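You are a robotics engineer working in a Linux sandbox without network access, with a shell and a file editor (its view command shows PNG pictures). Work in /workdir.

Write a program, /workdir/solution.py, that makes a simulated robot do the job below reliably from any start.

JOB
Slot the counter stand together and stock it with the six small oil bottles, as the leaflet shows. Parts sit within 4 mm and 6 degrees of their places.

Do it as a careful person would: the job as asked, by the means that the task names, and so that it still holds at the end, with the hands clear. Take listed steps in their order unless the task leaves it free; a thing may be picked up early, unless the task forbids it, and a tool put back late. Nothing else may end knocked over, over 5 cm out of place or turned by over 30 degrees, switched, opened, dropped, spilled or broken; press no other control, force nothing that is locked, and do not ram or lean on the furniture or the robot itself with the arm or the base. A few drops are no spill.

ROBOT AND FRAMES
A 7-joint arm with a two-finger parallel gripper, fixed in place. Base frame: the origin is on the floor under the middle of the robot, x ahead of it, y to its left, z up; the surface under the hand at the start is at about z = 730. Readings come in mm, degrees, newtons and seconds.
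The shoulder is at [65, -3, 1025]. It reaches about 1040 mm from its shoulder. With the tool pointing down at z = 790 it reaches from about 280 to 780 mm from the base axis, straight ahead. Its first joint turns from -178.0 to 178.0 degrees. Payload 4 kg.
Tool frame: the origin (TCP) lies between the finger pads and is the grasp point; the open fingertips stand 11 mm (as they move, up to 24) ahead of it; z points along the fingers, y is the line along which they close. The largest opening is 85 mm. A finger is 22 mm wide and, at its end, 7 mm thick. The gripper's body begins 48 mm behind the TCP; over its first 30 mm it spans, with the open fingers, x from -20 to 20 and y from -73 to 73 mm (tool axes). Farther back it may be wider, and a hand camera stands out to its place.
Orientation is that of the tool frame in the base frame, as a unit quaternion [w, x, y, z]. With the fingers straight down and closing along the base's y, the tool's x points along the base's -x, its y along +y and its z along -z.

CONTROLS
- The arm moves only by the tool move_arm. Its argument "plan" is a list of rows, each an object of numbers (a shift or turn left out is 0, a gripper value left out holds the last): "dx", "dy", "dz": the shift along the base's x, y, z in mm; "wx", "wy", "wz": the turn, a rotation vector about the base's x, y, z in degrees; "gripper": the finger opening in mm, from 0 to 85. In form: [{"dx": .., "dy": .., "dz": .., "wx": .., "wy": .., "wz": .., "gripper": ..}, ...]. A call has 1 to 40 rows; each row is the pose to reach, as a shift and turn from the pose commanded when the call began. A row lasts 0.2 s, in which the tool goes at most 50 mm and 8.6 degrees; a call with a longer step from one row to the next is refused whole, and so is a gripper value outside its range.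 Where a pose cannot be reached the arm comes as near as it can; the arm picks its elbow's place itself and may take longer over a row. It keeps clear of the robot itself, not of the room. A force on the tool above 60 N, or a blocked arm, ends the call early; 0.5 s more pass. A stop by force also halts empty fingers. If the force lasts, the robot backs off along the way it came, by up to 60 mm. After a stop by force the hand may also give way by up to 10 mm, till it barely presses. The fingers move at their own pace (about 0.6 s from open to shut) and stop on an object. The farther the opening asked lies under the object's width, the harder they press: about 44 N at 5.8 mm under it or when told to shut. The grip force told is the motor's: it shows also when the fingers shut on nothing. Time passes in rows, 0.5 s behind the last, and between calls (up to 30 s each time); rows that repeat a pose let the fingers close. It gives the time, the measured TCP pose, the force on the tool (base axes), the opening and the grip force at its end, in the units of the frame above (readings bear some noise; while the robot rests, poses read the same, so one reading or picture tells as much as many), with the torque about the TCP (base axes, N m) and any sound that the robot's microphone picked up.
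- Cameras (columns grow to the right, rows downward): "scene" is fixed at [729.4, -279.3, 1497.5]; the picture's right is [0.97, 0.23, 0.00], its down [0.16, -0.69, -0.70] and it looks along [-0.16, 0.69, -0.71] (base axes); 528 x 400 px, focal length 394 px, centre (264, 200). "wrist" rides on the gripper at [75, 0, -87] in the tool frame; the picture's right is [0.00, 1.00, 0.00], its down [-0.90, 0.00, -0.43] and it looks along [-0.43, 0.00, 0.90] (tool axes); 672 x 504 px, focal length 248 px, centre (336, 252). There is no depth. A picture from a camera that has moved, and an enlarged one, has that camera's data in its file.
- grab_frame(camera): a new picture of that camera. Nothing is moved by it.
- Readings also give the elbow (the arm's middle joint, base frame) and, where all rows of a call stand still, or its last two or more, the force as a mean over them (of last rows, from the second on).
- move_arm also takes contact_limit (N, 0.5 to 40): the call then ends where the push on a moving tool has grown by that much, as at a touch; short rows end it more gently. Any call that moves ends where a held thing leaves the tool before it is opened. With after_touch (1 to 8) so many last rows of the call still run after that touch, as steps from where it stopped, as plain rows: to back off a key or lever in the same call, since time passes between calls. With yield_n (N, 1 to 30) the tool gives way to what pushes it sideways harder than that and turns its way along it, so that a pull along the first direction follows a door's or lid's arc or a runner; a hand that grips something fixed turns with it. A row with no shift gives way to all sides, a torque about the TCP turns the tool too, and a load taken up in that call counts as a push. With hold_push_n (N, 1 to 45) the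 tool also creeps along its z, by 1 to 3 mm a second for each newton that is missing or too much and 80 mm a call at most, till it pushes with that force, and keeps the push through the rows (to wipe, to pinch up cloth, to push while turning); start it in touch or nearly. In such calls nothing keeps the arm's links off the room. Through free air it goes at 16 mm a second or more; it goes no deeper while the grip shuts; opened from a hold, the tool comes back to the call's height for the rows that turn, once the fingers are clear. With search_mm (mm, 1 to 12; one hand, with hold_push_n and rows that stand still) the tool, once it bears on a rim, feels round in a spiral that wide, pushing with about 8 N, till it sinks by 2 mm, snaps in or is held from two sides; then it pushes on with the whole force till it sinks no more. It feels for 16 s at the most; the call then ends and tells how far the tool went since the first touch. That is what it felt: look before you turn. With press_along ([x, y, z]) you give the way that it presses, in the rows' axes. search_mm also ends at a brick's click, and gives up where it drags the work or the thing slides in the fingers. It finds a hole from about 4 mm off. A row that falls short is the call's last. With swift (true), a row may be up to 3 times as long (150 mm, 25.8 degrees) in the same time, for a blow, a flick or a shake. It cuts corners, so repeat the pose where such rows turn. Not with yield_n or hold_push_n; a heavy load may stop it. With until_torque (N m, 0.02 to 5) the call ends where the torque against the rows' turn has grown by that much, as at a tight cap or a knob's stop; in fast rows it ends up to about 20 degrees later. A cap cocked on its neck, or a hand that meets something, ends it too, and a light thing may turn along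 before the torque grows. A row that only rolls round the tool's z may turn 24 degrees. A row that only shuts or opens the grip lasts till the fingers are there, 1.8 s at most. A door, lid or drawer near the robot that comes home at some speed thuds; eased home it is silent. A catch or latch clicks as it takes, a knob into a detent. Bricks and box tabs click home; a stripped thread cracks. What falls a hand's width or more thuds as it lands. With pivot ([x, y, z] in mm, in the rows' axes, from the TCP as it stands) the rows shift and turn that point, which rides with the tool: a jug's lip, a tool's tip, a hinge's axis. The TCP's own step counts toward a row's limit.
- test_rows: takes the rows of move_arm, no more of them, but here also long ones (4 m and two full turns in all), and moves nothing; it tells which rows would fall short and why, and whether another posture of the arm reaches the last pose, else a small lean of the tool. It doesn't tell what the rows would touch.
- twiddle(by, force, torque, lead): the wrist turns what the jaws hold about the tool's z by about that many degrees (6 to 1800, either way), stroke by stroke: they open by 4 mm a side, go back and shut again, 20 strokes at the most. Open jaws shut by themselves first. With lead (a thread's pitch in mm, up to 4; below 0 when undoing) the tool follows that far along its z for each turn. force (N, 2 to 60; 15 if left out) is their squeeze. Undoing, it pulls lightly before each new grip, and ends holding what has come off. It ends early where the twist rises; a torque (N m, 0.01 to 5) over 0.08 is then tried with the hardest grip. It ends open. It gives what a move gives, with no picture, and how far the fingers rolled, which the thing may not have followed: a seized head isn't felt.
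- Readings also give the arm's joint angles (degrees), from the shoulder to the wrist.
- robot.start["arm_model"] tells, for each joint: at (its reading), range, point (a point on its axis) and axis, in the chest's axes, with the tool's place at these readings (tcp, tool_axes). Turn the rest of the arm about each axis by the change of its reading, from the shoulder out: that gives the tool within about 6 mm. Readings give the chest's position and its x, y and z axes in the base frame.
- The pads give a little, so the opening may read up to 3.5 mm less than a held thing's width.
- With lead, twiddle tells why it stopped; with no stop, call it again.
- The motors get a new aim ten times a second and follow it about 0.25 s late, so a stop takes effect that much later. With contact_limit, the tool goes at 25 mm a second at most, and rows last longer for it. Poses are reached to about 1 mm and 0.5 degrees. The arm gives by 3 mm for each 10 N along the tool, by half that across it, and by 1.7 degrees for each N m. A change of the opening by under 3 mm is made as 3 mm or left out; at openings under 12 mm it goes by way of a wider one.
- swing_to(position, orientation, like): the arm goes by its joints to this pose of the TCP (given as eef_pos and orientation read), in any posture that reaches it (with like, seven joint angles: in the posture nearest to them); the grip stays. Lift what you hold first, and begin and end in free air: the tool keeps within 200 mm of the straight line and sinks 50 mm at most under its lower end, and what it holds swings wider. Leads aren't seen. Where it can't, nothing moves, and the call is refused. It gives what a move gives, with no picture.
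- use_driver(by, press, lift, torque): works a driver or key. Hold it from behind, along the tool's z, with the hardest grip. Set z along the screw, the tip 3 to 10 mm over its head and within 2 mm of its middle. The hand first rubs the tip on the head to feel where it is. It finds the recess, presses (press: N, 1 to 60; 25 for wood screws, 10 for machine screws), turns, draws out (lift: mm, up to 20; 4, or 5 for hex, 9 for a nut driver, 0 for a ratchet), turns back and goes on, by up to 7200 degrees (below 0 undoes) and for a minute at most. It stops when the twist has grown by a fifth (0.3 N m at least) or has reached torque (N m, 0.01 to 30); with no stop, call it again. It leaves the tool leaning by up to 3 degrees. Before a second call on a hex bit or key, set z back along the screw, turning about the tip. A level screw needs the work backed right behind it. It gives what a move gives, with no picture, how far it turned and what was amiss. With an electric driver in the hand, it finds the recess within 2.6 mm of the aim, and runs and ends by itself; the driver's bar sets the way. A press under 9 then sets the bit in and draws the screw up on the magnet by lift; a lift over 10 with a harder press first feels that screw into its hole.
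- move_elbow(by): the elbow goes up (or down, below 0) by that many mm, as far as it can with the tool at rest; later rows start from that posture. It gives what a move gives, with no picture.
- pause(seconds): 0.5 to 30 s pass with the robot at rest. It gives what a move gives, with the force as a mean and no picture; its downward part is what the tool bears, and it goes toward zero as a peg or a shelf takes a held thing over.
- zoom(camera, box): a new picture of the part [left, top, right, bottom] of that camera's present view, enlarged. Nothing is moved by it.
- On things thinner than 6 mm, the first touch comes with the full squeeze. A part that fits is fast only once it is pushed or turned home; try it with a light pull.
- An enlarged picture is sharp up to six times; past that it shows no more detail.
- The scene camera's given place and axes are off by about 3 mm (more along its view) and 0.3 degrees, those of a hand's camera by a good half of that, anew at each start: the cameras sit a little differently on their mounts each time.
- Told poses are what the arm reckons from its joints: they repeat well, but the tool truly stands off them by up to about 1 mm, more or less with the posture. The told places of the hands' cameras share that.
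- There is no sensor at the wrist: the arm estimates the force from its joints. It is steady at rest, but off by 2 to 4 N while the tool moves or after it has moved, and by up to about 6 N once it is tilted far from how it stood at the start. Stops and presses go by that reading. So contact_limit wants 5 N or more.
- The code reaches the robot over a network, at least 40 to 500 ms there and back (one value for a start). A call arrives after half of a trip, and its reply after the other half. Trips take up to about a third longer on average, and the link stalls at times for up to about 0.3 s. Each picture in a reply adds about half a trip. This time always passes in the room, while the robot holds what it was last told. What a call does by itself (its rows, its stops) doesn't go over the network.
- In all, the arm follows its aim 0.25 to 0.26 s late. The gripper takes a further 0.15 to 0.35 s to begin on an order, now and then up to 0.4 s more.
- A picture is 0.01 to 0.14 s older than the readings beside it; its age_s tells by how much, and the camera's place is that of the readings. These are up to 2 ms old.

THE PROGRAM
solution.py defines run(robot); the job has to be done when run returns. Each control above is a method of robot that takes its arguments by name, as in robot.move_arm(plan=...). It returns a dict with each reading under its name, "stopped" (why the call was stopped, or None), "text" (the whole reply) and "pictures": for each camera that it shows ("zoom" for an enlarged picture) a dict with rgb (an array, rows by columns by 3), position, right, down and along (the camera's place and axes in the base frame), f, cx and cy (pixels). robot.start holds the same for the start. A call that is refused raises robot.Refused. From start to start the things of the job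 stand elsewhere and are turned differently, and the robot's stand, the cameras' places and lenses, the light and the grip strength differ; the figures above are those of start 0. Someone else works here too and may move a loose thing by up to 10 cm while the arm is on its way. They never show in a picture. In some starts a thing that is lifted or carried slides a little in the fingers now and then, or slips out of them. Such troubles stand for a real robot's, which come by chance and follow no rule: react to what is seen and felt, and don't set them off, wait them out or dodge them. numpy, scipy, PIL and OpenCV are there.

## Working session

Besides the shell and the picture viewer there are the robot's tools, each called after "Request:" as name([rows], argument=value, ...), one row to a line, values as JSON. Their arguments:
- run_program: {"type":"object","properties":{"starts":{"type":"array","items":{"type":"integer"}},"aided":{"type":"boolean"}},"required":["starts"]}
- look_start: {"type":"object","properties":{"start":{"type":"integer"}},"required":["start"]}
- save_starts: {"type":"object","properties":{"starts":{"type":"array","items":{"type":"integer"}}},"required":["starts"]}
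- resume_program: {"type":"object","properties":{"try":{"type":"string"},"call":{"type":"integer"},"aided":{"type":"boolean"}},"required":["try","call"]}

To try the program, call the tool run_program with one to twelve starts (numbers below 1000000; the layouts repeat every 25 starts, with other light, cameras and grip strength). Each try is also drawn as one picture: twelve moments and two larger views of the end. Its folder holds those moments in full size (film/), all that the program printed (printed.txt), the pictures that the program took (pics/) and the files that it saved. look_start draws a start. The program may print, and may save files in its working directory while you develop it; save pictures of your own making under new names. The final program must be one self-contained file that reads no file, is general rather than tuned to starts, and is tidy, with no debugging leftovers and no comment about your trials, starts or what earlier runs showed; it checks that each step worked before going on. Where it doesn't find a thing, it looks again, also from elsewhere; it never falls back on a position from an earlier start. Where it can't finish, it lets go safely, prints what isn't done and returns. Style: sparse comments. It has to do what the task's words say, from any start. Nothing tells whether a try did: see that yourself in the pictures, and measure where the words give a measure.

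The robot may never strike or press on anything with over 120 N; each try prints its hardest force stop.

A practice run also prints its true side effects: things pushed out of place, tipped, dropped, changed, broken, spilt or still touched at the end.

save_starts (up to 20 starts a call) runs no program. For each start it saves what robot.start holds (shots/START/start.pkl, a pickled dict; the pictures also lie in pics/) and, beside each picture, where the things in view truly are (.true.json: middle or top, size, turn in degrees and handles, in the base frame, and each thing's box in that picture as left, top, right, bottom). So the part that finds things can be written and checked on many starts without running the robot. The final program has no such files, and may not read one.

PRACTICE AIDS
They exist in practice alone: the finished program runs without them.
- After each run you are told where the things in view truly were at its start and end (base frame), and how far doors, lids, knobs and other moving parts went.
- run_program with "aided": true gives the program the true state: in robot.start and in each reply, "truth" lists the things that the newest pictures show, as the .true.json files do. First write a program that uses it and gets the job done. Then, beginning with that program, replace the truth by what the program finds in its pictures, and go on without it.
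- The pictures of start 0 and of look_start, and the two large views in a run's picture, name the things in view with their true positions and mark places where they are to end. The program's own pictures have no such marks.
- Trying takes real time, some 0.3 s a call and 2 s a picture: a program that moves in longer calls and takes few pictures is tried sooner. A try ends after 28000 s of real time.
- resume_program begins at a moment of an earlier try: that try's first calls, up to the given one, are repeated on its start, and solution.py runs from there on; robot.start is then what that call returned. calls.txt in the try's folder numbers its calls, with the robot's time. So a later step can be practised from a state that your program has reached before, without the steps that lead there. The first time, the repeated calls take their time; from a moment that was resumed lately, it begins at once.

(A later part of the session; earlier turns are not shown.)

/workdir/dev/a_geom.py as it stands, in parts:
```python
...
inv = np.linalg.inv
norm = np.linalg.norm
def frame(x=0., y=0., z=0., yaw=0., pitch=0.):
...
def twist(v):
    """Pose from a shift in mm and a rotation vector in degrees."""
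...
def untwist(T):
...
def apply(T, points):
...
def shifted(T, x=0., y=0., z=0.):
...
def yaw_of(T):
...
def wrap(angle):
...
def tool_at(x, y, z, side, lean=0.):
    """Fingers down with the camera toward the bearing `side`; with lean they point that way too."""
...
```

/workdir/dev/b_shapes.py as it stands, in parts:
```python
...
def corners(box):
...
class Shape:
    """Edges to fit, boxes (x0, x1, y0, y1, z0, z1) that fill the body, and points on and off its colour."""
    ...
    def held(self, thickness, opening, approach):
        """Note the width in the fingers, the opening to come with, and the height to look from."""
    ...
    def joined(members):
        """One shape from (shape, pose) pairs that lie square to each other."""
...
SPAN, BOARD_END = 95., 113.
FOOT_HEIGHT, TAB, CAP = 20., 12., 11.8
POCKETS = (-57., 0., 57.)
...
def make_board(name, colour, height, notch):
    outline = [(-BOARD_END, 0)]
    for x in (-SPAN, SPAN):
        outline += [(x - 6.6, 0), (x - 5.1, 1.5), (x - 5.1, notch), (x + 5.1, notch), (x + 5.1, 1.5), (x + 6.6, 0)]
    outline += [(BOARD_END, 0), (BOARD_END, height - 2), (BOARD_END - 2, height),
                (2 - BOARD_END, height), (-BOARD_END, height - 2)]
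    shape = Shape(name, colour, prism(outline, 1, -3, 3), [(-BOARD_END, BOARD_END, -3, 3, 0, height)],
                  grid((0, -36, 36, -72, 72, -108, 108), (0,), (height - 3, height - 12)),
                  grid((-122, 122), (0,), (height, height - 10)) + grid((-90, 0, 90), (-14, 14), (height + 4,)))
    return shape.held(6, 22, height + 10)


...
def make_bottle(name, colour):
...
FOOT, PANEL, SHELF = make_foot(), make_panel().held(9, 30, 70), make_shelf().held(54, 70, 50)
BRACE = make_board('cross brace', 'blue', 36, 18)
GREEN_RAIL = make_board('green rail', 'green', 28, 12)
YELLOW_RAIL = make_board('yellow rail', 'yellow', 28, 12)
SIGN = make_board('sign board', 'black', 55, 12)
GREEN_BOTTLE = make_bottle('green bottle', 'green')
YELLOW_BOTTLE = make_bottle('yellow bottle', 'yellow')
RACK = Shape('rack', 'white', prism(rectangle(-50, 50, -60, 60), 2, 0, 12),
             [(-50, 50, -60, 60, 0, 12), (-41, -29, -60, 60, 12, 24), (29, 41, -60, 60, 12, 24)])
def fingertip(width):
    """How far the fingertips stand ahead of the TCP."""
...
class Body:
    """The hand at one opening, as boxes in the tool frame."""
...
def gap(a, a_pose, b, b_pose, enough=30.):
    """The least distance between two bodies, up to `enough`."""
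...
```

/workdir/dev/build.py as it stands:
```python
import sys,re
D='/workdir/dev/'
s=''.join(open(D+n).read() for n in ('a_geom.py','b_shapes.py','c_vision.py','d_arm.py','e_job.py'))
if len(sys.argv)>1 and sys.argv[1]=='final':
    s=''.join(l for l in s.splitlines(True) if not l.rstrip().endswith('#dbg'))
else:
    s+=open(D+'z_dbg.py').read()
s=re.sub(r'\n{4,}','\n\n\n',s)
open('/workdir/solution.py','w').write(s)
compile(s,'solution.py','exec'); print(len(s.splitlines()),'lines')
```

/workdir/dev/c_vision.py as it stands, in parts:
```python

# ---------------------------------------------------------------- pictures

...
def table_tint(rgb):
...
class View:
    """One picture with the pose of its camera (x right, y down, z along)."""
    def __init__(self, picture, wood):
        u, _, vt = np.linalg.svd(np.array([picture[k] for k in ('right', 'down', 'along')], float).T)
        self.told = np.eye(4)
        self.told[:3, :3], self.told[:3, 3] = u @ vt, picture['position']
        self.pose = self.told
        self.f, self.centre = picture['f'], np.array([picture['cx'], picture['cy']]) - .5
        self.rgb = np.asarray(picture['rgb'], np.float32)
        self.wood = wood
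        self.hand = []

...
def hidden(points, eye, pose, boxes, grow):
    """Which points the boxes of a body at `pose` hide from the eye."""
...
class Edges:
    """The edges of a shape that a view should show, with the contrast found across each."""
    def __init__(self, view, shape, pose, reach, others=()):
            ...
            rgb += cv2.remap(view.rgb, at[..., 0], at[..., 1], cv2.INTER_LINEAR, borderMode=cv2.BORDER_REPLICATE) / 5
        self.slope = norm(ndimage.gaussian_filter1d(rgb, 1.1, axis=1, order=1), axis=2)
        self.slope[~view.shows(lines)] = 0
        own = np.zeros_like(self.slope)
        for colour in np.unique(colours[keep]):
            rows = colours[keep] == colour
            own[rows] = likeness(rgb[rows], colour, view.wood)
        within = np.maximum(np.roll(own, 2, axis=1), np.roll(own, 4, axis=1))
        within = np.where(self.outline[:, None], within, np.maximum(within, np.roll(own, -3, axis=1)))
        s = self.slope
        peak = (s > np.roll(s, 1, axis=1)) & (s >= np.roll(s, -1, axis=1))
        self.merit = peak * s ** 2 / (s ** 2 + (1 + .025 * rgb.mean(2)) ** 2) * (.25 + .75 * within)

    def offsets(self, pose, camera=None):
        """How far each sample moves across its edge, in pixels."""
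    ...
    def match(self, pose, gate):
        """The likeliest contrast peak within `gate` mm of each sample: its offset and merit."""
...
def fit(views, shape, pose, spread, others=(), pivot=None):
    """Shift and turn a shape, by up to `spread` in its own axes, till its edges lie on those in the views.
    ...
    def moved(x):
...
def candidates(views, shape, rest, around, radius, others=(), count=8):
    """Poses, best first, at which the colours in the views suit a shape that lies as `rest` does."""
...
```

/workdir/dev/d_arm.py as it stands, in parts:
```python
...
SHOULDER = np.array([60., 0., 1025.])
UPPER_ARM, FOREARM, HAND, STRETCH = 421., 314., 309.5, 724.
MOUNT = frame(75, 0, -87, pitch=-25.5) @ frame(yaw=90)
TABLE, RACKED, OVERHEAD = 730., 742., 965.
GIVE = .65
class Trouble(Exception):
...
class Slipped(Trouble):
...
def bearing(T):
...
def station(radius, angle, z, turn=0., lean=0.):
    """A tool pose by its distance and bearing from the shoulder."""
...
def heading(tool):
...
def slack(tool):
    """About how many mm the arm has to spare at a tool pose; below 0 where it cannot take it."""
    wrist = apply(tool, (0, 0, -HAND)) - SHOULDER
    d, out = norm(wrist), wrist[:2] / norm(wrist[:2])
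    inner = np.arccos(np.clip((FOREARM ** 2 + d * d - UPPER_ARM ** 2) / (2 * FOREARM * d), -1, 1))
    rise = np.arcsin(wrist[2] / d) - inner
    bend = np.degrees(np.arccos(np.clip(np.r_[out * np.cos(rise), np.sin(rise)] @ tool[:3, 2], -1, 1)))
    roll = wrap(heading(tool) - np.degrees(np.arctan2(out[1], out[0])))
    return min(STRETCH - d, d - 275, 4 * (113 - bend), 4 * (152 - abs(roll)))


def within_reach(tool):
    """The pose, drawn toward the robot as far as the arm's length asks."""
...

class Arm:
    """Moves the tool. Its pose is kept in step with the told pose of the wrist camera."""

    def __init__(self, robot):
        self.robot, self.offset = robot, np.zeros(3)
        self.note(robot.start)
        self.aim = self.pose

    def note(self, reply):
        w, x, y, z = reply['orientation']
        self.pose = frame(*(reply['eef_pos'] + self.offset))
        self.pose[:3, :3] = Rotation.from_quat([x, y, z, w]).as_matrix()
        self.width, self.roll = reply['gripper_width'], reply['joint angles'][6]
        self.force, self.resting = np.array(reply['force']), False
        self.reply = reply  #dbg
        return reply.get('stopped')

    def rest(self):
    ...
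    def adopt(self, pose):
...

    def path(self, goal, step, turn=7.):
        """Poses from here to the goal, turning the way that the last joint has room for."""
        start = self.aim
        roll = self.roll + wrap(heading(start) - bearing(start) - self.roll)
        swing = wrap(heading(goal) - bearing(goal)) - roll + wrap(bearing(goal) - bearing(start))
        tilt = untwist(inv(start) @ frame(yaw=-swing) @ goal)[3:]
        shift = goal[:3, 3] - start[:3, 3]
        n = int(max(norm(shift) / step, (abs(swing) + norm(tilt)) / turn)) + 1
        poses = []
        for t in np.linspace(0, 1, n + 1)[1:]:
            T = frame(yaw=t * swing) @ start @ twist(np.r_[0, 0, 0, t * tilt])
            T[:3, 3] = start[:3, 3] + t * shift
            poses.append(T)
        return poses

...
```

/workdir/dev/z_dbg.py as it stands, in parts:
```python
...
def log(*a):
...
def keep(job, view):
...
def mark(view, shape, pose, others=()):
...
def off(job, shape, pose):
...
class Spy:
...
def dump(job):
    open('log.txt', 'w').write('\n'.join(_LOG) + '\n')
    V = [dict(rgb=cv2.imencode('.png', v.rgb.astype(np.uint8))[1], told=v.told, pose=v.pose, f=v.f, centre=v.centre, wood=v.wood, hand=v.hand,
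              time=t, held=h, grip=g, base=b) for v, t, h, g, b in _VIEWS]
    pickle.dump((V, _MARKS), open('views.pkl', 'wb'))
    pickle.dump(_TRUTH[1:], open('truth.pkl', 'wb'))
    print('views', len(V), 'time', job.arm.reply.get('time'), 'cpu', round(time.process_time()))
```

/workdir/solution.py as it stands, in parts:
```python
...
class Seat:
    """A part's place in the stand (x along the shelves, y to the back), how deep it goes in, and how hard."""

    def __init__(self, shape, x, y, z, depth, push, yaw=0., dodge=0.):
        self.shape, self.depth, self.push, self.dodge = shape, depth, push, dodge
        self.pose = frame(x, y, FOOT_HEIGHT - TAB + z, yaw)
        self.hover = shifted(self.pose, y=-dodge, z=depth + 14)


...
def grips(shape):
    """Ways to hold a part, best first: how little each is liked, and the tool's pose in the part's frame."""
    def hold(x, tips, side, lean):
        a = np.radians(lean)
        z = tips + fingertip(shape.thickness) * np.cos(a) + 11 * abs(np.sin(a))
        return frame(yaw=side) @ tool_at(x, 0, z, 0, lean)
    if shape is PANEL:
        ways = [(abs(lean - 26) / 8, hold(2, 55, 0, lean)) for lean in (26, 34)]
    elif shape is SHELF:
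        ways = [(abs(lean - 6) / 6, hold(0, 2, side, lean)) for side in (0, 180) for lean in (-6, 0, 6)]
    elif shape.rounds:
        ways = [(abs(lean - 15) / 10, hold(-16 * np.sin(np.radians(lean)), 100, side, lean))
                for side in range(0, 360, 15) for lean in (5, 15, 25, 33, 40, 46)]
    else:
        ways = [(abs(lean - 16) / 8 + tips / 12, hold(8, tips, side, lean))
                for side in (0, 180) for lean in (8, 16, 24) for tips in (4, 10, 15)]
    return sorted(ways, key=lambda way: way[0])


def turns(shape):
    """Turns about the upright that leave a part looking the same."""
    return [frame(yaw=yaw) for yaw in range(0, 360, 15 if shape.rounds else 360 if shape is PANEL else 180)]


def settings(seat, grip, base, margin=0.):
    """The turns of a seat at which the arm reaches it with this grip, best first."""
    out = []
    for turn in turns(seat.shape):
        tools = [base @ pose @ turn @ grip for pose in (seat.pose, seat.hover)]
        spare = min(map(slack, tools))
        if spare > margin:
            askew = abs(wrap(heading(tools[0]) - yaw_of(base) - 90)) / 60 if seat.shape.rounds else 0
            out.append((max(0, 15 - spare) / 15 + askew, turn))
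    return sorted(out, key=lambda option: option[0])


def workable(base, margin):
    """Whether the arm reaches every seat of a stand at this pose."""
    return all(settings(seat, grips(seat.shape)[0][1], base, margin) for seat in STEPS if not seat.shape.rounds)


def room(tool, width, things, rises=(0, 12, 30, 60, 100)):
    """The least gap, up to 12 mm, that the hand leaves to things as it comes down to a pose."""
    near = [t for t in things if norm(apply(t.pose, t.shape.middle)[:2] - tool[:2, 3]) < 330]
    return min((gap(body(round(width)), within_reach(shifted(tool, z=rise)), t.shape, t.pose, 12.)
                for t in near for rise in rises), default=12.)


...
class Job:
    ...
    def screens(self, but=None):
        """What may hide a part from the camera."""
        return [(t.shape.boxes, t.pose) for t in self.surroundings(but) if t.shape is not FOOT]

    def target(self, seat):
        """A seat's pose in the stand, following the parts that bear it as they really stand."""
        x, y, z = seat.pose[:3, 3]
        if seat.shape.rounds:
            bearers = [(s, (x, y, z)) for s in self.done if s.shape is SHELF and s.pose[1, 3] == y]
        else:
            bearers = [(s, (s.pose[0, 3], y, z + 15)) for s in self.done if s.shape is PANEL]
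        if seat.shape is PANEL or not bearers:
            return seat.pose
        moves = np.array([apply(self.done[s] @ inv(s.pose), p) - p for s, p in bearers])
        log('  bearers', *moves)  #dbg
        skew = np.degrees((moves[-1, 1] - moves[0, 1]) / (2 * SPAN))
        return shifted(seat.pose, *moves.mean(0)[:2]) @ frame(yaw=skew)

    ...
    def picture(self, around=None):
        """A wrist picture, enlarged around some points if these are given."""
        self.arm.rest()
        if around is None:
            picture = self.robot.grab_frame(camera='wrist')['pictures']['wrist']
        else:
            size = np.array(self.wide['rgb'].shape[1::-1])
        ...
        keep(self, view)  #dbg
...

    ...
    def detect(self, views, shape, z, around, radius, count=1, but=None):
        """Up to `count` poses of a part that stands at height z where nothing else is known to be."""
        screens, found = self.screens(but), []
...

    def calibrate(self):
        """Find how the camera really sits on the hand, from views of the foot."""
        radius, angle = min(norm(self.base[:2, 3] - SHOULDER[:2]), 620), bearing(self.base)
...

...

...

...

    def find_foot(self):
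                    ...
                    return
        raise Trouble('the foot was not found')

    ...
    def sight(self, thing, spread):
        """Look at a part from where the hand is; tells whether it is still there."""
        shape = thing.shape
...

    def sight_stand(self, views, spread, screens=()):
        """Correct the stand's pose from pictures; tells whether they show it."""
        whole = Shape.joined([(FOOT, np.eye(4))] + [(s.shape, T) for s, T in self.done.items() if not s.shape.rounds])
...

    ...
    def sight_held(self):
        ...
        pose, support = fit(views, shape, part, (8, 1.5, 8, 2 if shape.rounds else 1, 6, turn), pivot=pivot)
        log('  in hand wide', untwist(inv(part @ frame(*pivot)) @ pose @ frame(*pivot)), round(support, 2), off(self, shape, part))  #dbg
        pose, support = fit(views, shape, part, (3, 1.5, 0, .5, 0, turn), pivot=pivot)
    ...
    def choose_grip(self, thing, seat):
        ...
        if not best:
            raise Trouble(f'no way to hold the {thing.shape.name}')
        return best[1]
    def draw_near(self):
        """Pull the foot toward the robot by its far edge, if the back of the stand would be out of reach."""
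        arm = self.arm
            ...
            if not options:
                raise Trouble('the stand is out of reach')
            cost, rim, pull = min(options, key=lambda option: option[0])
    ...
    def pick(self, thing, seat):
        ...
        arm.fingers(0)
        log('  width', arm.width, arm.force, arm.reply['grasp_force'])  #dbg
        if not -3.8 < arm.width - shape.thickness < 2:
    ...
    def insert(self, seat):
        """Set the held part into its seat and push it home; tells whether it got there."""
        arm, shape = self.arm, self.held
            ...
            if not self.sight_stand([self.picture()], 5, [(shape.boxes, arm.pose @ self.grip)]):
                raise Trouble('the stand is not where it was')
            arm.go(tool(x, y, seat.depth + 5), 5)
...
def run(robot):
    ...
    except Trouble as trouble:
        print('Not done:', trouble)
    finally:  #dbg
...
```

View /tmp/m.png

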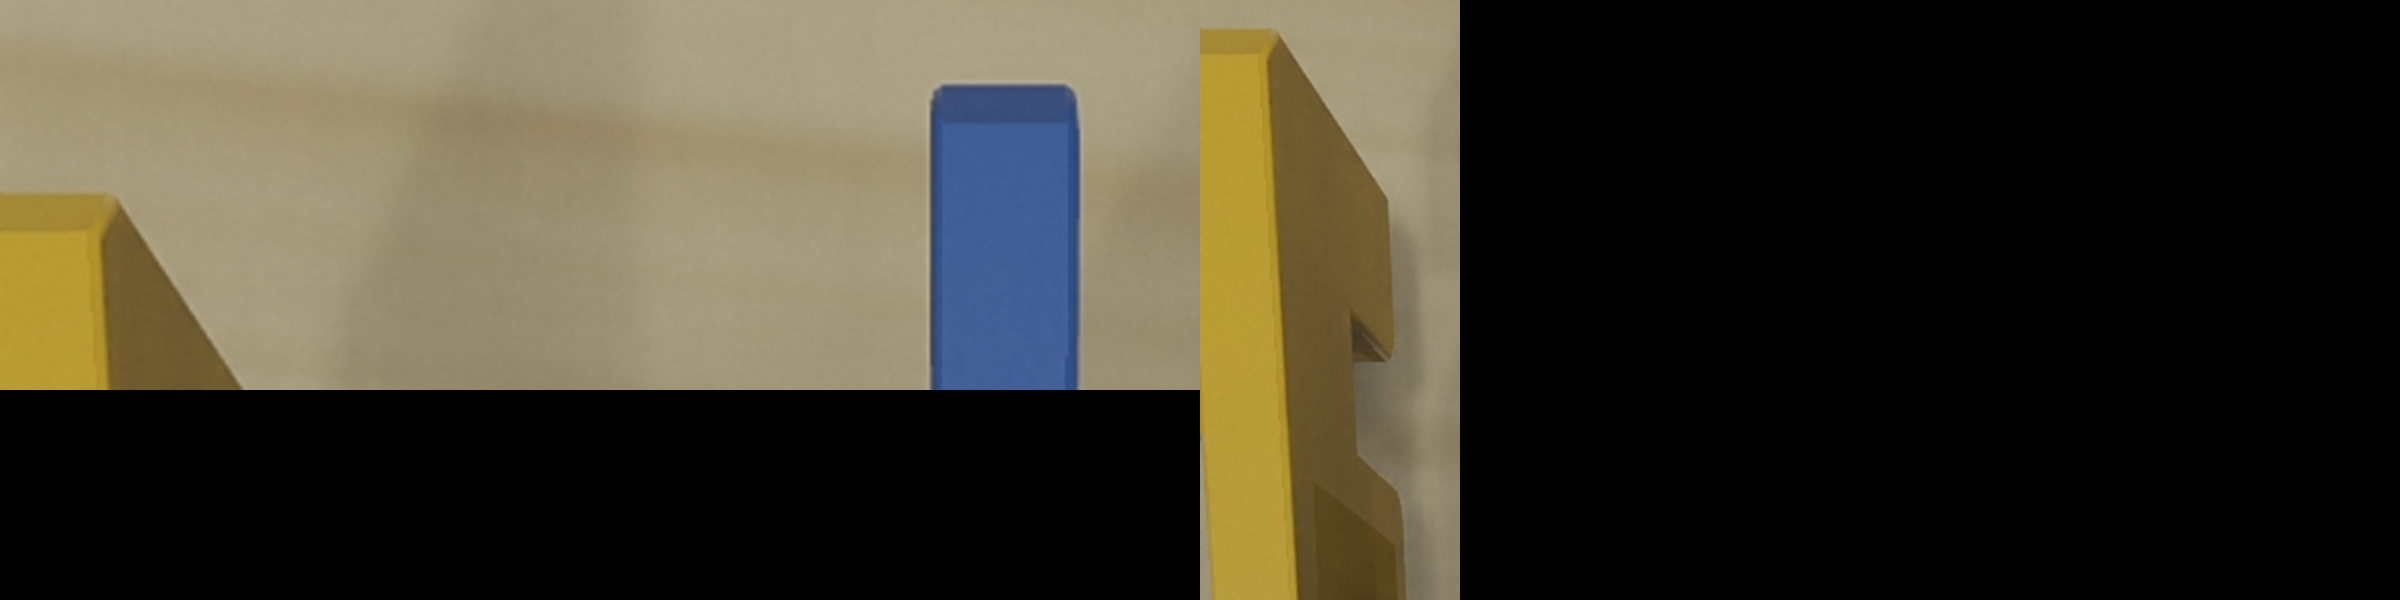

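```bash
cd /workdir && cp -r dev /tmp/dev_bak1 && python - <<'E'
import re
p='dev/b_shapes.py'; s=open(p).read()
s=s.replace("""    outline += [(BOARD_END, 0), (BOARD_END, height - 2), (BOARD_END - 2, height),
                (2 - BOARD_END, height), (-BOARD_END, height - 2)]""","""    outline += [(BOARD_END, 0), (BOARD_END, height - 3), (BOARD_END - 3, height),
                (3 - BOARD_END, height), (-BOARD_END, height - 3)]""")
s=s.replace("""GREEN_BOTTLE = make_bottle(""","""BOARDS = (BRACE, SIGN, GREEN_RAIL, YELLOW_RAIL)
GREEN_BOTTLE = make_bottle(""")
open(p,'w').write(s)
p='dev/c_vision.py'; s=open(p).read()
s=s.replace("""        within = np.where(self.outline[:, None], within, np.maximum(within, np.roll(own, -3, axis=1)))
""","""        beyond = np.roll(own, -3, axis=1)
        within = np.where(self.outline[:, None], within * (1 - .4 * beyond), np.maximum(within, beyond))
""")
open(p,'w').write(s)
p='dev/d_arm.py'; s=open(p).read()
i=s.index("    def path(self")
s=s[:i]+'''    def path(self, start, goal, step, turn=7.):
        """Poses from one pose to another, turning the way that the last joint has room for."""
        roll = self.roll + wrap(heading(start) - bearing(start) - self.roll)
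        swing = wrap(heading(goal) - bearing(goal)) - roll + wrap(bearing(goal) - bearing(start))
        tilt = untwist(inv(start) @ frame(yaw=-swing) @ goal)[3:]
        shift = goal[:3, 3] - start[:3, 3]
        n = int(max(norm(shift) / step, (abs(swing) + norm(tilt)) / turn)) + 1
        poses = []
        for t in np.linspace(0, 1, n + 1)[1:]:
            T = frame(yaw=t * swing) @ start @ twist(np.r_[0, 0, 0, t * tilt])
            T[:3, 3] = start[:3, 3] + t * shift
            poses.append(T)
        return poses

    def follow(self, poses, **options):
        """Run through the poses; tells why the arm stopped early, if it did."""
        while poses:
            rows = [np.r_[T[:3, 3] - self.aim[:3, 3], untwist(T @ inv(self.aim))[3:]] for T in poses[:40]]
            rows = list(itertools.takewhile(lambda row: norm(row[3:]) < 150, rows))
            plan = [dict(zip(('dx', 'dy', 'dz', 'wx', 'wy', 'wz'), map(float, row))) for row in rows]
            stopped = self.note(self.robot.move_arm(plan=plan, **options))
            self.aim, poses = poses[len(rows) - 1], poses[len(rows):]
            miss = untwist(inv(self.aim) @ self.pose)
            log('      miss', self.pose[:3, 3] - self.aim[:3, 3], untwist(self.pose @ inv(self.aim))[3:], 'F', self.force, self.reply['torque'], 'j', self.joints, stopped or '')  #dbg
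            if not stopped and not options and (norm(miss[:3]) > 5 or norm(miss[3:]) > 2.5):
                stopped = 'it fell short'
            if stopped:
                self.aim = self.pose
                if 'left the tool' in stopped:
                    raise Slipped('a part slipped out of the fingers')
                return stopped
            if not options:
                self.aim = self.aim @ twist(.15 * miss)

    def run(self, poses):
        stopped = self.follow([within_reach(T) for T in poses])
        if stopped:
            raise Trouble(f'the arm was stopped: {stopped}')

    def go(self, goal, step=30.):
        self.run(self.path(self.aim, goal, step))

    def feel(self, goal, step, limit=8.):
        """Move till the goal or a touch; tells whether there was a touch."""
        return bool(self.follow(self.path(self.aim, goal, step, step), contact_limit=limit))

    def swing(self, goal, like=None):
        """Go by the joints, into the posture with the elbow up unless another is given."""
        x, y, z, w = Rotation.from_matrix(goal[:3, :3]).as_quat()
        like = like or [bearing(goal), 20, 0, 80, 0, 70, wrap(heading(goal) - bearing(goal))]
        self.note(self.robot.swing_to(position=(goal[:3, 3] - self.offset).tolist(),
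                                      orientation=[float(v) for v in (w, x, y, z)], like=[float(v) for v in like]))
        self.aim = self.pose
        log('swing', self.joints, untwist(inv(goal) @ self.pose))  #dbg

    def fingers(self, opening):
        stopped = self.note(self.robot.move_arm(plan=[{'gripper': float(opening)}]))
        log('      fingers', opening, self.width, stopped or '')  #dbg
'''
s=s.replace("""        self.width, self.roll = reply['gripper_width'], reply['joint angles'][6]
""","""        self.width, self.joints = reply['gripper_width'], reply['joint angles']
""").replace("roll = self.roll + wrap(heading(start) - bearing(start) - self.roll)","roll = self.joints[6] + wrap(heading(start) - bearing(start) - self.joints[6])")
open(p,'w').write(s)
E
cat > dev/e_job.py <<'E'


# ---------------------------------------------------------------- the plan

class Seat:
    """A part's place in the stand (x along the shelves, y to the back), how deep it goes in, and how hard."""

    def __init__(self, shape, x, y, z, depth, push, yaw=0., dodge=0.):
        self.shape, self.depth, self.push, self.dodge = shape, depth, push, dodge
        self.pose = frame(x, y, FOOT_HEIGHT - TAB + z, yaw)
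        self.hover = shifted(self.pose, y=-dodge, z=depth + 14)


STEPS = [*(Seat(PANEL, x, 0, 0, TAB, 15, yaw=90) for x in (-SPAN, SPAN)),
         Seat(BRACE, 0, 39, 29, 45, 15),
         Seat(SHELF, 0, -39, 26, 38, 14, dodge=8), Seat(SHELF, 0, 39, 68, 38, 14, dodge=8),
         Seat(GREEN_RAIL, 0, 0, 86, 26, 15), Seat(YELLOW_RAIL, 0, -78, 44, 26, 15),
         *(Seat(GREEN_BOTTLE, x, 39, 74, 6, 6) for x in POCKETS),
         *(Seat(YELLOW_BOTTLE, x, -39, 32, 6, 6) for x in POCKETS),
         Seat(SIGN, 0, 78, 181, 26, 15)]
KIT = ((PANEL, RACKED), *((board, RACKED) for board in BOARDS),
       (SHELF, TABLE), (GREEN_BOTTLE, TABLE), (YELLOW_BOTTLE, TABLE))


def hold(x, tips, lean, width):
    """The tool over x, leaning toward +x, with the lowest corner of its fingers at the height `tips`."""
    a = np.radians(lean)
    return tool_at(x, 0, tips + fingertip(width) * np.cos(a) + 11 * abs(np.sin(a)), 0, lean)


def grips(shape):
    """Ways to hold a part, best first: how little each is liked, and the tool's pose in the part's frame."""
    width = shape.thickness
    if shape is PANEL:
        ways = [(abs(lean - 26) / 8, hold(2, 55, lean, width)) for lean in (26, 34)]
    elif shape is SHELF:
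        ways = [(abs(lean - 6) / 6, hold(0, 2, lean, width)) for lean in (-6, 0, 6)]
    elif shape.rounds:
        ways = [(abs(lean - 15) / 10, hold(-16 * np.sin(np.radians(lean)), 100, lean, width))
                for lean in (5, 15, 25, 33, 40, 46)]
    else:
        ways = [(abs(lean - 16) / 8 + tips / 6, hold(-.25 * lean, tips + 16 * (shape is SIGN), lean, width))
                for lean in (16, 24) for tips in (6, 10, 15)]
    return sorted(ways, key=lambda way: way[0])


def turns(shape):
    """Turns about the upright that leave a part looking the same."""
    return [frame(yaw=yaw) for yaw in range(0, 360, 15 if shape.rounds else 360 if shape is PANEL else 180)]


def settings(seat, grip, base, margin=0.):
    """The turns of a seat at which the arm reaches it with this grip, best first."""
    out = []
    for turn in turns(seat.shape):
        tools = [base @ pose @ turn @ grip for pose in (seat.pose, seat.hover)]
        spare = min(map(slack, tools))
        if spare > margin:
            askew = abs(wrap(heading(tools[0]) - yaw_of(base) - 90)) / 60 if seat.shape.rounds else 0
            out.append((max(0, 15 - spare) / 15 + askew, turn))
    return sorted(out, key=lambda option: option[0])


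def workable(base, margin):
    """Whether the arm reaches every seat of a stand at this pose."""
    return all(settings(seat, grips(seat.shape)[0][1], base, margin) for seat in STEPS if not seat.shape.rounds)


@functools.lru_cache(None)
def body(width):
    return Body(width)


def room(tool, width, things, rises=(0, 12, 30, 60, 100)):
    """The least gap, up to 12 mm, that the hand leaves to things as it comes down to a pose."""
    near = [t for t in things if norm(apply(t.pose, t.shape.middle)[:2] - tool[:2, 3]) < 330]
    return min((gap(body(round(width)), within_reach(shifted(tool, z=rise)), t.shape, t.pose, 12.)
                for t in near for rise in rises), default=12.)


def headroom(points, things, margin):
    """How far points have to rise to pass over the table and these things."""
    rise = TABLE + 2 * margin - points[:, 2].min()
    for thing in things:
        flat = frame(*thing.pose[:2, 3], 0, yaw_of(thing.pose))
        p = apply(inv(flat), points)
        for box in thing.shape.boxes:
            c = apply(inv(flat) @ thing.pose, corners(box))
            over = np.all((p[:, :2] > c[:, :2].min(0) - margin) & (p[:, :2] < c[:, :2].max(0) + margin), axis=1)
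            if over.any():
                rise = max(rise, c[:, 2].max() + margin - p[over, 2].min())
    return rise


class Thing:
    def __init__(self, shape, pose):
        self.shape, self.pose = shape, pose


# ---------------------------------------------------------------- the job

class Job:
    def __init__(self, robot):
        self.robot, self.arm = robot, Arm(robot)
        self.wide = robot.start['pictures']['wrist']
        self.wood = table_tint(self.wide['rgb'])
        self.lens = np.eye(4)
        self.base, self.loose, self.racks = None, [], []
        self.done = {}
        self.held = self.grip = self.origin = None

    # ---- what is where

    def built(self, but=None):
        return [Thing(seat.shape, self.base @ pose) for seat, pose in self.done.items() if seat is not but]

    def surroundings(self, but=None):
        stand = [] if self.base is None else [Thing(FOOT, self.base)] + self.built(but)
        return [thing for thing in self.loose + self.racks if thing is not but] + stand

    def screens(self, but=None):
        """What may hide a part from the camera."""
        return [(t.shape.boxes, t.pose) for t in self.surroundings(but) if t.shape is not FOOT]

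    def target(self, seat):
        """A seat's pose in the stand, following the parts that bear it as they really stand."""
        x, y, z = seat.pose[:3, 3]
        if seat.shape.rounds:
            bearers = [(s, (x, y, z)) for s in self.done if s.shape is SHELF and s.pose[1, 3] == y]
        else:
            bearers = [(s, (s.pose[0, 3], y, z + 15)) for s in self.done if s.shape is PANEL]
        if seat.shape is PANEL or not bearers:
            return seat.pose
        moves = np.array([apply(self.done[s] @ inv(s.pose), p) - p for s, p in bearers])
        log('  bearers', *moves)  #dbg
        skew = np.degrees((moves[-1, 1] - moves[0, 1]) / (2 * SPAN))
        return shifted(seat.pose, *moves.mean(0)[:2]) @ frame(yaw=skew)

    # ---- looking

    def picture(self, around=None):
        """A wrist picture, enlarged around some points if these are given."""
        self.arm.rest()
        if around is None:
            picture = self.robot.grab_frame(camera='wrist')['pictures']['wrist']
        else:
            size = np.array(self.wide['rgb'].shape[1::-1])
            q = apply(inv(self.arm.pose @ MOUNT @ self.lens), around)
            pixels = q[:, :2] / np.maximum(q[:, 2:], 1) * self.wide['f'] + (self.wide['cx'], self.wide['cy'])
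            low, high = (pixels.min(0) - 14).clip(0, size), (pixels.max(0) + 14).clip(0, size)
            span = np.ceil(np.clip(((high - low) / size).max(), .25, 1) * 168) / 168 * size
            corner = np.round((low + high - span) / 2).clip(0, size - span)
            box = [int(round(v)) for v in (*corner, *(corner + span))]
            picture = self.robot.zoom(camera='wrist', box=box)['pictures']['zoom']
        view = View(picture, self.wood)
        self.arm.adopt(view.told @ inv(MOUNT))
        view.pose = view.told @ self.lens
        view.hand = [(body(round(self.arm.width)).front, self.arm.pose)]
        keep(self, view)  #dbg
        return view

    def tour(self, stations, around=None):
        views = []
        for pose in stations:
            self.travel(within_reach(pose))
            views.append(self.picture(around))
        return views

    def detect(self, views, shape, z, around, radius, count=1):
        """Up to `count` poses of a part that stands at height z where nothing else is known to be."""
        screens, found = self.screens(), []
        for score, guess in candidates(views, shape, frame(z=z), around, radius, screens, count + 5):
            pose, support = fit(views, shape, guess, (10, 10, 0, 0, 0, 0 if shape.rounds else 4), screens)
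            if support > .3 and score + support > .8:
                found.append((score + support, pose))
        taken = [t for t in self.surroundings() if t.shape is not RACK]
        poses = []
        for merit, pose in sorted(found, key=lambda f: -f[0]):
            if len(poses) < count and all(gap(shape, pose, t.shape, t.pose) > -1.5 for t in taken):
                poses.append(pose)
                taken.append(Thing(shape, pose))
                log('  found', shape.name, round(merit, 2), pose[:2, 3], round(yaw_of(pose)), off(self, shape, pose))  #dbg
        return poses

    def calibrate(self):
        """Find how the camera really sits on the hand, from views of the foot."""
        radius, angle = min(norm(self.base[:2, 3] - SHOULDER[:2]), 620), bearing(self.base)
        views = self.tour([station(radius + lean, angle, 1005, turn, lean)
                           for turn, lean in ((135, 0), (45, 0), (0, 25), (-45, 0), (-135, 0))],
                          apply(self.base, FOOT.wire))
        screens = self.screens()
        start, x = fit(views, FOOT, self.base, (10, 10, 0, 0, 0, 3), screens)[0], np.zeros(9)

        def foot(x):
            return start @ frame(x[6], x[7], 0, x[8])

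        def misses(x):
            return np.concatenate([(e.offsets(foot(x), e.view.told @ twist(x[:6])) - offset) * merit
                                   for e, offset, merit in found] + [x[:6] * (.3, .3, .3, 3, 3, 3)])

        for gate in (6, 4, 2, 1, .8):
            sets = [Edges(view, FOOT, foot(x), gate, screens) for view in views]
            found = [(e, *e.match(foot(x), gate)) for e in sets if e.count]
            x = least_squares(misses, x, loss='soft_l1', f_scale=.5).x
            for view in views:
                view.pose = view.told @ twist(x[:6])
        support = fit(views, FOOT, foot(x), (1, 1, 0, 0, 0, .3), screens)[1]
        log('lens', x, support)  #dbg
        if support > .55:
            self.lens, self.base = twist(x[:6]), foot(x)
        return support > .55

    def find_foot(self):
        scene = self.robot.start['pictures']['scene']
        eye, along = np.array(scene['position']), np.array(scene['along'])
        angle = bearing(frame(*(eye + along * (TABLE - eye[2]) / along[2])))
        for shift in (0, -40, 40, 0):
            self.base = None
            views = self.tour([station(560, angle + shift + a, 1090, lean=15) for a in (20, -20)])
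            self.wood = table_tint(np.vstack([view.rgb for view in views]))
            for self.base in self.detect(views, FOOT, TABLE, station(560, angle + shift, 0)[:2, 3], 420):
                if self.calibrate():
                    if abs(wrap(yaw_of(self.base) + 90 - bearing(self.base))) > 90:
                        self.base = self.base @ frame(yaw=180)
                    return
        raise Trouble('the foot was not found')

    def take_stock(self):
        """Find the stand again, and all the parts that are not yet in it."""
        angle, views = bearing(self.base), []
        self.loose = []
        for fan in ([(560, -34, 15), (700, -20, 32), (560, 0, 15), (700, 20, 32), (560, 34, 15)],
                    [(620, 50, 25), (420, 22, 10), (420, -22, 10), (620, -50, 25)]):
            views += self.tour([station(r, angle + a, 1090, lean=lean) for r, a, lean in fan])
            if not self.sight_stand(views, 6):
                self.find_stand(views)
            missing = 0
            for shape, z in KIT:
                count = sum(s.shape is shape for s in STEPS if s not in self.done)
                count -= sum(t.shape is shape for t in self.loose)
                if count:
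                    poses = self.detect(views, shape, z, self.base[:2, 3], 600, count)
                    self.loose += [Thing(shape, pose) for pose in poses]
                    missing += count - len(poses)
            if not missing:
                break
        log('stock', missing, 'missing')  #dbg
        for board in (t for t in self.loose if t.shape in BOARDS):
            under = Thing(RACK, shifted(board.pose, z=TABLE - RACKED))
            if all(np.any(np.abs(inv(rack.pose) @ under.pose)[[0, 1, 1], [3, 3, 0]] > (8, 55, .1)) for rack in self.racks):
                self.racks = [rack for rack in self.racks if norm(rack.pose[:2, 3] - under.pose[:2, 3]) > 170] + [under]

    def find_stand(self, views):
        """Search for a stand that has been moved."""
        before = self.base
        for _, self.base in candidates(views, FOOT, frame(z=TABLE), before[:2, 3], 200):
            if abs(wrap(yaw_of(self.base) - yaw_of(before))) > 90:
                self.base = self.base @ frame(yaw=180)
            if self.sight_stand(views, 12):
                return
        self.base = before
        raise Trouble('the stand was not found again')

    def sight(self, thing, spread):
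        """Look at a part from where the hand is; tells whether it is still there."""
        shape = thing.shape
        view = self.picture(apply(thing.pose, shape.wire))
        pose, support = fit([view], shape, thing.pose, (spread, spread, 0, 0, 0, 0 if shape.rounds else spread / 2.5),
                            self.screens(thing))
        log('  sight', untwist(inv(thing.pose) @ pose), round(support, 2), off(self, shape, pose))  #dbg
        mark(view, shape, pose, self.screens(thing))  #dbg
        if support > .55:
            thing.pose = pose
        return support > .55

    def sight_stand(self, views, spread, screens=()):
        """Correct the stand's pose from pictures; tells whether they show it."""
        whole = Shape.joined([(FOOT, np.eye(4))] + [(s.shape, T) for s, T in self.done.items() if not s.shape.rounds])
        screens = [*screens, *((t.shape.boxes, t.pose) for t in self.loose + self.built() if t.shape.rounds)]
        base, support = fit(views, whole, self.base, (spread, spread, 0, 0, 0, spread / 3), screens)
        log('  stand', untwist(inv(self.base) @ base), round(support, 2))  #dbg
        mark(views[0], whole, base, screens)  #dbg
        if support > .5:
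            self.base = base
        return support > .5

    def inspect(self, seats, sides=(0,)):
        """Look at the stand from the front, measure where these parts sit, and tell which of them are not seen."""
        stations = []
        for x in sides:
            options = [self.base @ tool_at(x, -back, z, 90, lean)
                       for back, z, lean in ((160, 290, 38), (110, 310, 28), (50, 340, 18), (20, 340, 8))]
            stations.append(max(options, key=lambda tool: min(slack(tool), 10)))
        stand = [Thing(FOOT, self.base)] + self.built()
        views = self.tour(stations, np.vstack([apply(t.pose, t.shape.wire) for t in stand]))
        if not self.sight_stand(views, 8):
            raise Trouble('the stand is not where it was')
        self.base = fit(views, FOOT, self.base, (3, 3, 0, 0, 0, 1), self.screens())[0]
        unseen = []
        for seat in seats:
            shape = seat.shape
            spread = ((1, 2, 3, 2, 1, .5) if shape is PANEL else (2, 1.5, 5, 2, 2, .5) if shape is SHELF else
                      (2, 2, 5, 3, 3, 0) if shape.rounds else (4, .7, 5, 1, 2, .3))
            pose, support = fit(views, shape, self.base @ self.done[seat], spread, self.screens(seat), (0, 0, 8))
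            log('  sits', shape.name, untwist(inv(self.base @ seat.pose) @ pose), round(support, 2), off(self, shape, self.base @ seat.pose))  #dbg
            mark(views[0], shape, pose, self.screens(seat))  #dbg
            if support > .4:
                self.done[seat] = inv(self.base) @ pose
            else:
                unseen.append(seat)
        return unseen

    def sight_held(self):
        """See where the part sits in the fingers: it may have slid down and tipped."""
        shape, arm = self.held, self.arm
        points = apply(self.grip, shape.points)
        seen = apply(inv(MOUNT), points)
        rows = seen[:, 1] / seen[:, 2]
        shown = ~hidden(points, MOUNT[:3, 3], self.grip, shape.boxes, -.3) & (seen[:, 2] > 0) & (rows > -1) & (rows < .3)
        middle = (rows[shown].min() + rows[shown].max()) / 2
        halves = [shown] if shape.rounds else [shown & (rows < middle), shown & (rows >= middle)]
        views = [self.picture(apply(arm.pose, points[half])) for half in halves]
        part, pivot = arm.pose @ self.grip, apply(inv(self.grip), (0, 0, 12))
        log('  in hand wide', untwist(inv(part @ frame(*pivot)) @ fit(views, shape, part, (8, 1.5, 8, 1, 6, 0 if shape.rounds else 1), pivot=pivot)[0] @ frame(*pivot)), off(self, shape, part))  #dbg
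        spread = ((0, 1.5, 9, 0, 0, 1) if shape in BOARDS else (.3, 1.5, 9, 1, 3, 0) if shape.rounds else
                  (2, 1.5, 9, 1, 6, 1))
        pose, support = fit(views, shape, part, spread, pivot=pivot)
        log('  in hand', untwist(inv(part @ frame(*pivot)) @ pose @ frame(*pivot)), round(support, 2))  #dbg
        for v in views: mark(v, shape, pose)  #dbg
        if support < .5:
            raise Trouble(f'the {shape.name} is not seen in the fingers')
        self.grip = inv(arm.pose) @ pose

    # ---- moving

    def travel(self, goal):
        """Up, across and down: with an empty hand above everything, with a part no higher than need be."""
        arm, points = self.arm, body(round(self.arm.width)).wire
        line = [arm.aim] + arm.path(arm.aim, goal, 25)
        if self.held:
            points = np.vstack([points, apply(self.grip, self.held.wire)])
            things = self.surroundings()
            rises = [headroom(apply(T, points), things, 16) for T in line]
        else:
            rises = [OVERHEAD - apply(T, points)[:, 2].min() for T in line]
        rises = ndimage.maximum_filter1d(rises, 3)
        z = np.array([T[2, 3] for T in line]) + rises
        z = np.minimum(np.maximum.accumulate(z), np.maximum.accumulate(z[::-1])[::-1])
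        z[0], z[-1] = max(z[0], arm.aim[2, 3]), max(z[-1], goal[2, 3])
        k = np.arange(len(z))
        z = (z - 25. * np.abs(k - k[:, None])).max(1)
        line = [shifted(T, z=height - T[2, 3]) for T, height in zip(line, z)]
        arm.run(arm.path(arm.aim, line[0], 25) + line[1:] + arm.path(line[-1], goal, 25))

    def straighten(self):
        """Rise, and bring the elbow up if the arm is twisted."""
        arm = self.arm
        arm.go(shifted(arm.aim, z=max(0., 1090 - arm.aim[2, 3])))
        if abs(arm.joints[2]) > 15:
            arm.swing(arm.aim)

    def choose_turn(self, seat, grip):
        best = None
        for cost, turn in settings(seat, grip, self.base):
            if best and cost > best[0]:
                break
            free = room(self.base @ seat.pose @ turn @ grip, seat.shape.opening, self.surroundings())
            if free > 1.5 and (not best or cost + (12 - free) / 5 < best[0]):
                best = cost + (12 - free) / 5, turn
        return best

    def choose_grip(self, thing, seat):
        """The grip that suits both the part where it is and its seat; the part's frame is turned to match."""
        options = []
        for (cost, grip), turn in itertools.product(grips(thing.shape), turns(thing.shape)):
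            tool = thing.pose @ turn @ grip
            spare = min(slack(tool), slack(shifted(tool, z=25)))
            if spare > 0:
                cost += max(0, 20 - spare) / 10 + abs(wrap(heading(tool) - bearing(tool))) / 120
                options.append((cost, grip, thing.pose @ turn))
        best = None
        for cost, grip, pose in sorted(options, key=lambda option: option[0]):
            if best and cost > best[0]:
                break
            free = room(pose @ grip, thing.shape.opening, self.surroundings(thing))
            turn = free > 1.5 and self.choose_turn(seat, grip)
            if turn and (not best or cost + (12 - free) / 5 + turn[0] < best[0]):
                best = cost + (12 - free) / 5 + turn[0], grip, pose
        if not best:
            raise Trouble(f'no way to hold the {thing.shape.name}')
        thing.pose = best[2]
        return best[1]

    def draw_near(self):
        """Pull the foot toward the robot by its far edge, if the back of the stand would be out of reach."""
        arm = self.arm
        for _ in range(3):
            if workable(self.base, 3):
                return
            options = []
            for (side, half), drift in itertools.product(((90, 95), (270, 95), (0, 125), (180, 125)), (0, -.2, .2)):
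                rim = self.base @ frame(yaw=side) @ frame(half)
                for length in range(10, 200, 8):
                    pull = rim[:3, :3] @ (-length, drift * length, 0)
                    if workable(shifted(self.base, *pull), 8):
                        free = min(gap(FOOT, shifted(self.base, *(pull * t)), thing.shape, thing.pose, 10.)
                                   for thing in self.loose + self.racks for t in (.3, .6, 1))
                        options.append((length + 20 * abs(drift) + 5 * (10 - free) + 999 * (free < 2), rim, pull))
                        break
            if not options:
                raise Trouble('the stand is out of reach')
            cost, rim, pull = min(options, key=lambda option: option[0])
            log('pull', cost, pull)  #dbg
            tool = max((rim @ tool_at(24, 0, 21, 0, lean) for lean in (20, 28, 36, 44)), key=lambda T: min(slack(T), 15))
            arm.fingers(85)
            self.travel(shifted(tool, z=50))
            if self.sight_stand([self.picture()], 6) and not arm.feel(tool, 5):
                arm.feel(shifted(tool, *(pull - 14 * rim[:3, 0])), 5, 25)
                arm.go(shifted(arm.aim, *(10 * rim[:3, 0])), 5)
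                self.base = shifted(self.base, *pull)
            self.inspect([])

    def pick(self, thing, grip):
        shape, arm = thing.shape, self.arm
        log('pick', shape.name, grip[:3, 3], 'lean', round(np.degrees(np.arccos(-grip[2, 2]))))  #dbg
        arm.fingers(shape.opening)
        self.travel(within_reach(shifted(thing.pose @ grip, z=shape.approach)))
        if not self.sight(thing, 8):
            raise Trouble(f'the {shape.name} is not where it was')
        arm.go(shifted(thing.pose @ grip, z=shape.approach - 6))
        if arm.feel(thing.pose @ grip, 4, 6) or not self.sight(thing, 3):
            raise Trouble(f'the {shape.name} did not come between the fingers')
        if norm(untwist(inv(thing.pose @ grip) @ arm.pose)) > 1.5:
            arm.go(thing.pose @ grip, 2)
        arm.fingers(0)
        log('  width', arm.width, arm.force, arm.reply['grasp_force'])  #dbg
        if not -3.8 < arm.width - shape.thickness < 2:
            arm.fingers(shape.opening)
            raise Trouble(f'the {shape.name} was not gripped')
        self.loose.remove(thing)
        self.held, self.grip, self.origin = shape, inv(arm.pose) @ thing.pose, thing.pose
        arm.go(shifted(arm.aim, z=24), 6)

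    def release(self):
        arm, shape = self.arm, self.held
        arm.fingers(shape.opening)
        self.held = None
        arm.go(shifted(arm.aim, z=36), 9)

    def insert(self, seat):
        """Set the held part into its seat and push it home; tells whether it got there."""
        arm, shape = self.arm, self.held
        turn = self.choose_turn(seat, inv(self.grip))[1]
        target = self.target(seat)

        def tool(x=0., y=0., z=0.):
            return self.base @ shifted(target, x, y, z) @ turn @ inv(self.grip)

        def offset():
            return (inv(self.base) @ arm.pose @ self.grip)[:3, 3] - target[:3, 3]

        def push(x, y, force):
            arm.feel(tool(x, y, -4 - GIVE * force), 2.5, force)
            log('  pushed', x, y, force, untwist(inv(self.base @ target @ turn) @ arm.pose @ self.grip), arm.force, arm.reply['torque'])  #dbg
            return offset()[2]

        self.travel(tool(y=-seat.dodge, z=seat.depth + 12))
        height = seat.depth
        for k, (x, y) in enumerate(((0, 0), (1.2, .7), (-1.2, -.7), (2.4, -.7), (-2.4, .7), (0, 0), (1.5, 0), (-1.5, 0))):
            if height > seat.depth - 3 or shape.rounds:
                if k:
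                    arm.go(tool(y=-seat.dodge, z=seat.depth + 12), 8)
                self.sight_held()
                if not self.sight_stand([self.picture()], 5, [(shape.boxes, arm.pose @ self.grip)]):
                    raise Trouble('the stand is not where it was')
                arm.go(tool(x, y, seat.depth + 5), 5)
            else:
                y = 0
                arm.feel(tool(x, y, height + 4), 1.5, 12)
            force = seat.push * (1 if k < 5 or shape.rounds else 1.6)
            height = push(x, y, force)
            if 1.2 < height < 5 and not shape.rounds:
                height = push(*offset()[:2], 1.5 * force)
            if height < 2.5:
                break
        if not -3 < height < 2.5:
            return False
        for _ in range(2 * (shape in BOARDS)):
            error = offset()[0] + target[0, 3]
            if abs(error) > .7:
                arm.feel(shifted(arm.aim, *(self.base[:3, 0] * -1.3 * error)), 1, 10)
                log('  trued', error, offset()[0] + target[0, 3], arm.force)  #dbg
        self.done[seat] = shifted(target, *offset()[:2])
        return True

    def put_back(self):
        """Set the held part down where it came from."""
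        arm, tool = self.arm, self.origin @ inv(self.grip)
        arm.go(shifted(arm.aim, z=30), 5)
        self.travel(shifted(tool, z=20))
        arm.feel(shifted(tool, z=-10), 2.5, 6)
        self.release()

    def fit_next(self, seat):
        things = [t for t in self.loose if t.shape is seat.shape]
        if not things:
            raise Trouble(f'the {seat.shape.name} was not found')
        thing = min(things, key=lambda t: norm(t.pose[:3, 3] - (self.base @ seat.pose)[:3, 3]))
        self.pick(thing, self.choose_grip(thing, seat))
        if not self.insert(seat):
            raise Trouble(f'the {seat.shape.name} does not go in')
        self.release()
        self.inspect([s for s in self.done if s is seat or s.shape is PANEL and not seat.shape.rounds])

    def work(self):
        self.straighten()
        self.find_foot()
        self.take_stock()
        for seat in STEPS:
            for tries_left in (3, 2, 1, 0):
                try:
                    self.draw_near()
                    self.fit_next(seat)
                    break
                except Trouble as trouble:
                    log('TROUBLE', trouble, self.held and (self.held.name, (self.arm.pose @ self.grip)[:3, 3]))  #dbg
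                    if isinstance(trouble, Slipped):
                        self.held = None
                        self.arm.fingers(60)
                        tell(self)  #dbg
                    if self.held:
                        self.put_back()
                    if not tries_left:
                        raise
                    self.straighten()
                    self.take_stock()
                    if seat in self.done:
                        break
        self.inspect(STEPS, (-90, 0, 90))


def run(robot):
    robot = Spy(robot)  #dbg
    job = Job(robot)
    try:
        job.work()
    except (Trouble, robot.Refused) as trouble:
        print('Not done:', trouble)
    finally:  #dbg
        dump(job)  #dbg
E
cat >> dev/z_dbg.py <<'E'


def tell(job):
    job.robot.pause(seconds=2)
    r = job.robot.grab_frame(camera='scene')
    for t in r.get('truth') or []:
        if t['name'] in _NAMES and t['tilt'] > 3:
            log('   LIES', t['name'], t['centre'], t['yaw'], t['tilt'])
            print('lies', t['name'], t['centre'], t['tilt'])
E
python - <<'E'
s=open('/workdir/dev/z_dbg.py').read()
s=s.replace("    print('views', len(V)","    print([l[:90] for l in _LOG if 'TROUBLE' in l][:6], len(job.done), 'done')\n    print('views', len(V)")
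open('/workdir/dev/z_dbg.py','w').write(s)
E
python dev/build.py
```

```text
1293 lines
```

```bash
cd /workdir && python - <<'E'
p='dev/d_arm.py'; s=open(p).read()
i=s.index("    def path(self"); j=s.index("    def follow(")
s=s[:i]+s[j:]
s=s.replace('''class Arm:
''','''def roll(tool):
    return wrap(heading(tool) - bearing(tool))


def path(start, goal, step, turn=7.):
    """Poses from one tool pose to another, turning the way that the last joint has room for."""
    swing = roll(goal) - roll(start) + wrap(bearing(goal) - bearing(start))
    tilt = untwist(inv(start) @ frame(yaw=-swing) @ goal)[3:]
    shift = goal[:3, 3] - start[:3, 3]
    n = int(max(norm(shift) / step, (abs(swing) + norm(tilt)) / turn)) + 1
    poses = []
    for t in np.linspace(0, 1, n + 1)[1:]:
        T = frame(yaw=t * swing) @ start @ twist(np.r_[0, 0, 0, t * tilt])
        T[:3, 3] = start[:3, 3] + t * shift
        poses.append(T)
    return poses


class Arm:
''').replace("self.path(","path(").replace("70, wrap(heading(goal) - bearing(goal))]","70, roll(goal)]")
s=s.replace("""    roll = wrap(heading(tool) - np.degrees(np.arctan2(out[1], out[0])))
    return min(STRETCH - d, d - 275, 4 * (113 - bend), 4 * (152 - abs(roll)))""","""    turn = wrap(heading(tool) - np.degrees(np.arctan2(out[1], out[0])))
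    return min(STRETCH - d, d - 275, 4 * (113 - bend), 4 * (152 - abs(turn)))""")
open(p,'w').write(s)
p='dev/e_job.py'; s=open(p).read()
s=s.replace("arm.path(","path(").replace("abs(wrap(heading(tool) - bearing(tool))) / 120","abs(roll(tool)) / 120")
s=s.replace('''        """Rise, and bring the elbow up if the arm is twisted."""
        arm = self.arm
        arm.go(shifted(arm.aim, z=max(0., 1090 - arm.aim[2, 3])))
        if abs(arm.joints[2]) > 15:
            arm.swing(arm.aim)
''','''        """Rise, and take the posture with the elbow up."""
        arm = self.arm
        arm.go(shifted(arm.aim, z=max(0., 1090 - arm.aim[2, 3])))
        arm.swing(station(np.clip(norm(arm.aim[:2, 3] - SHOULDER[:2]), 400, 520), bearing(arm.aim), 1090))
''')
open(p,'w').write(s)
E
python dev/build.py
```

```text
1296 lines
```

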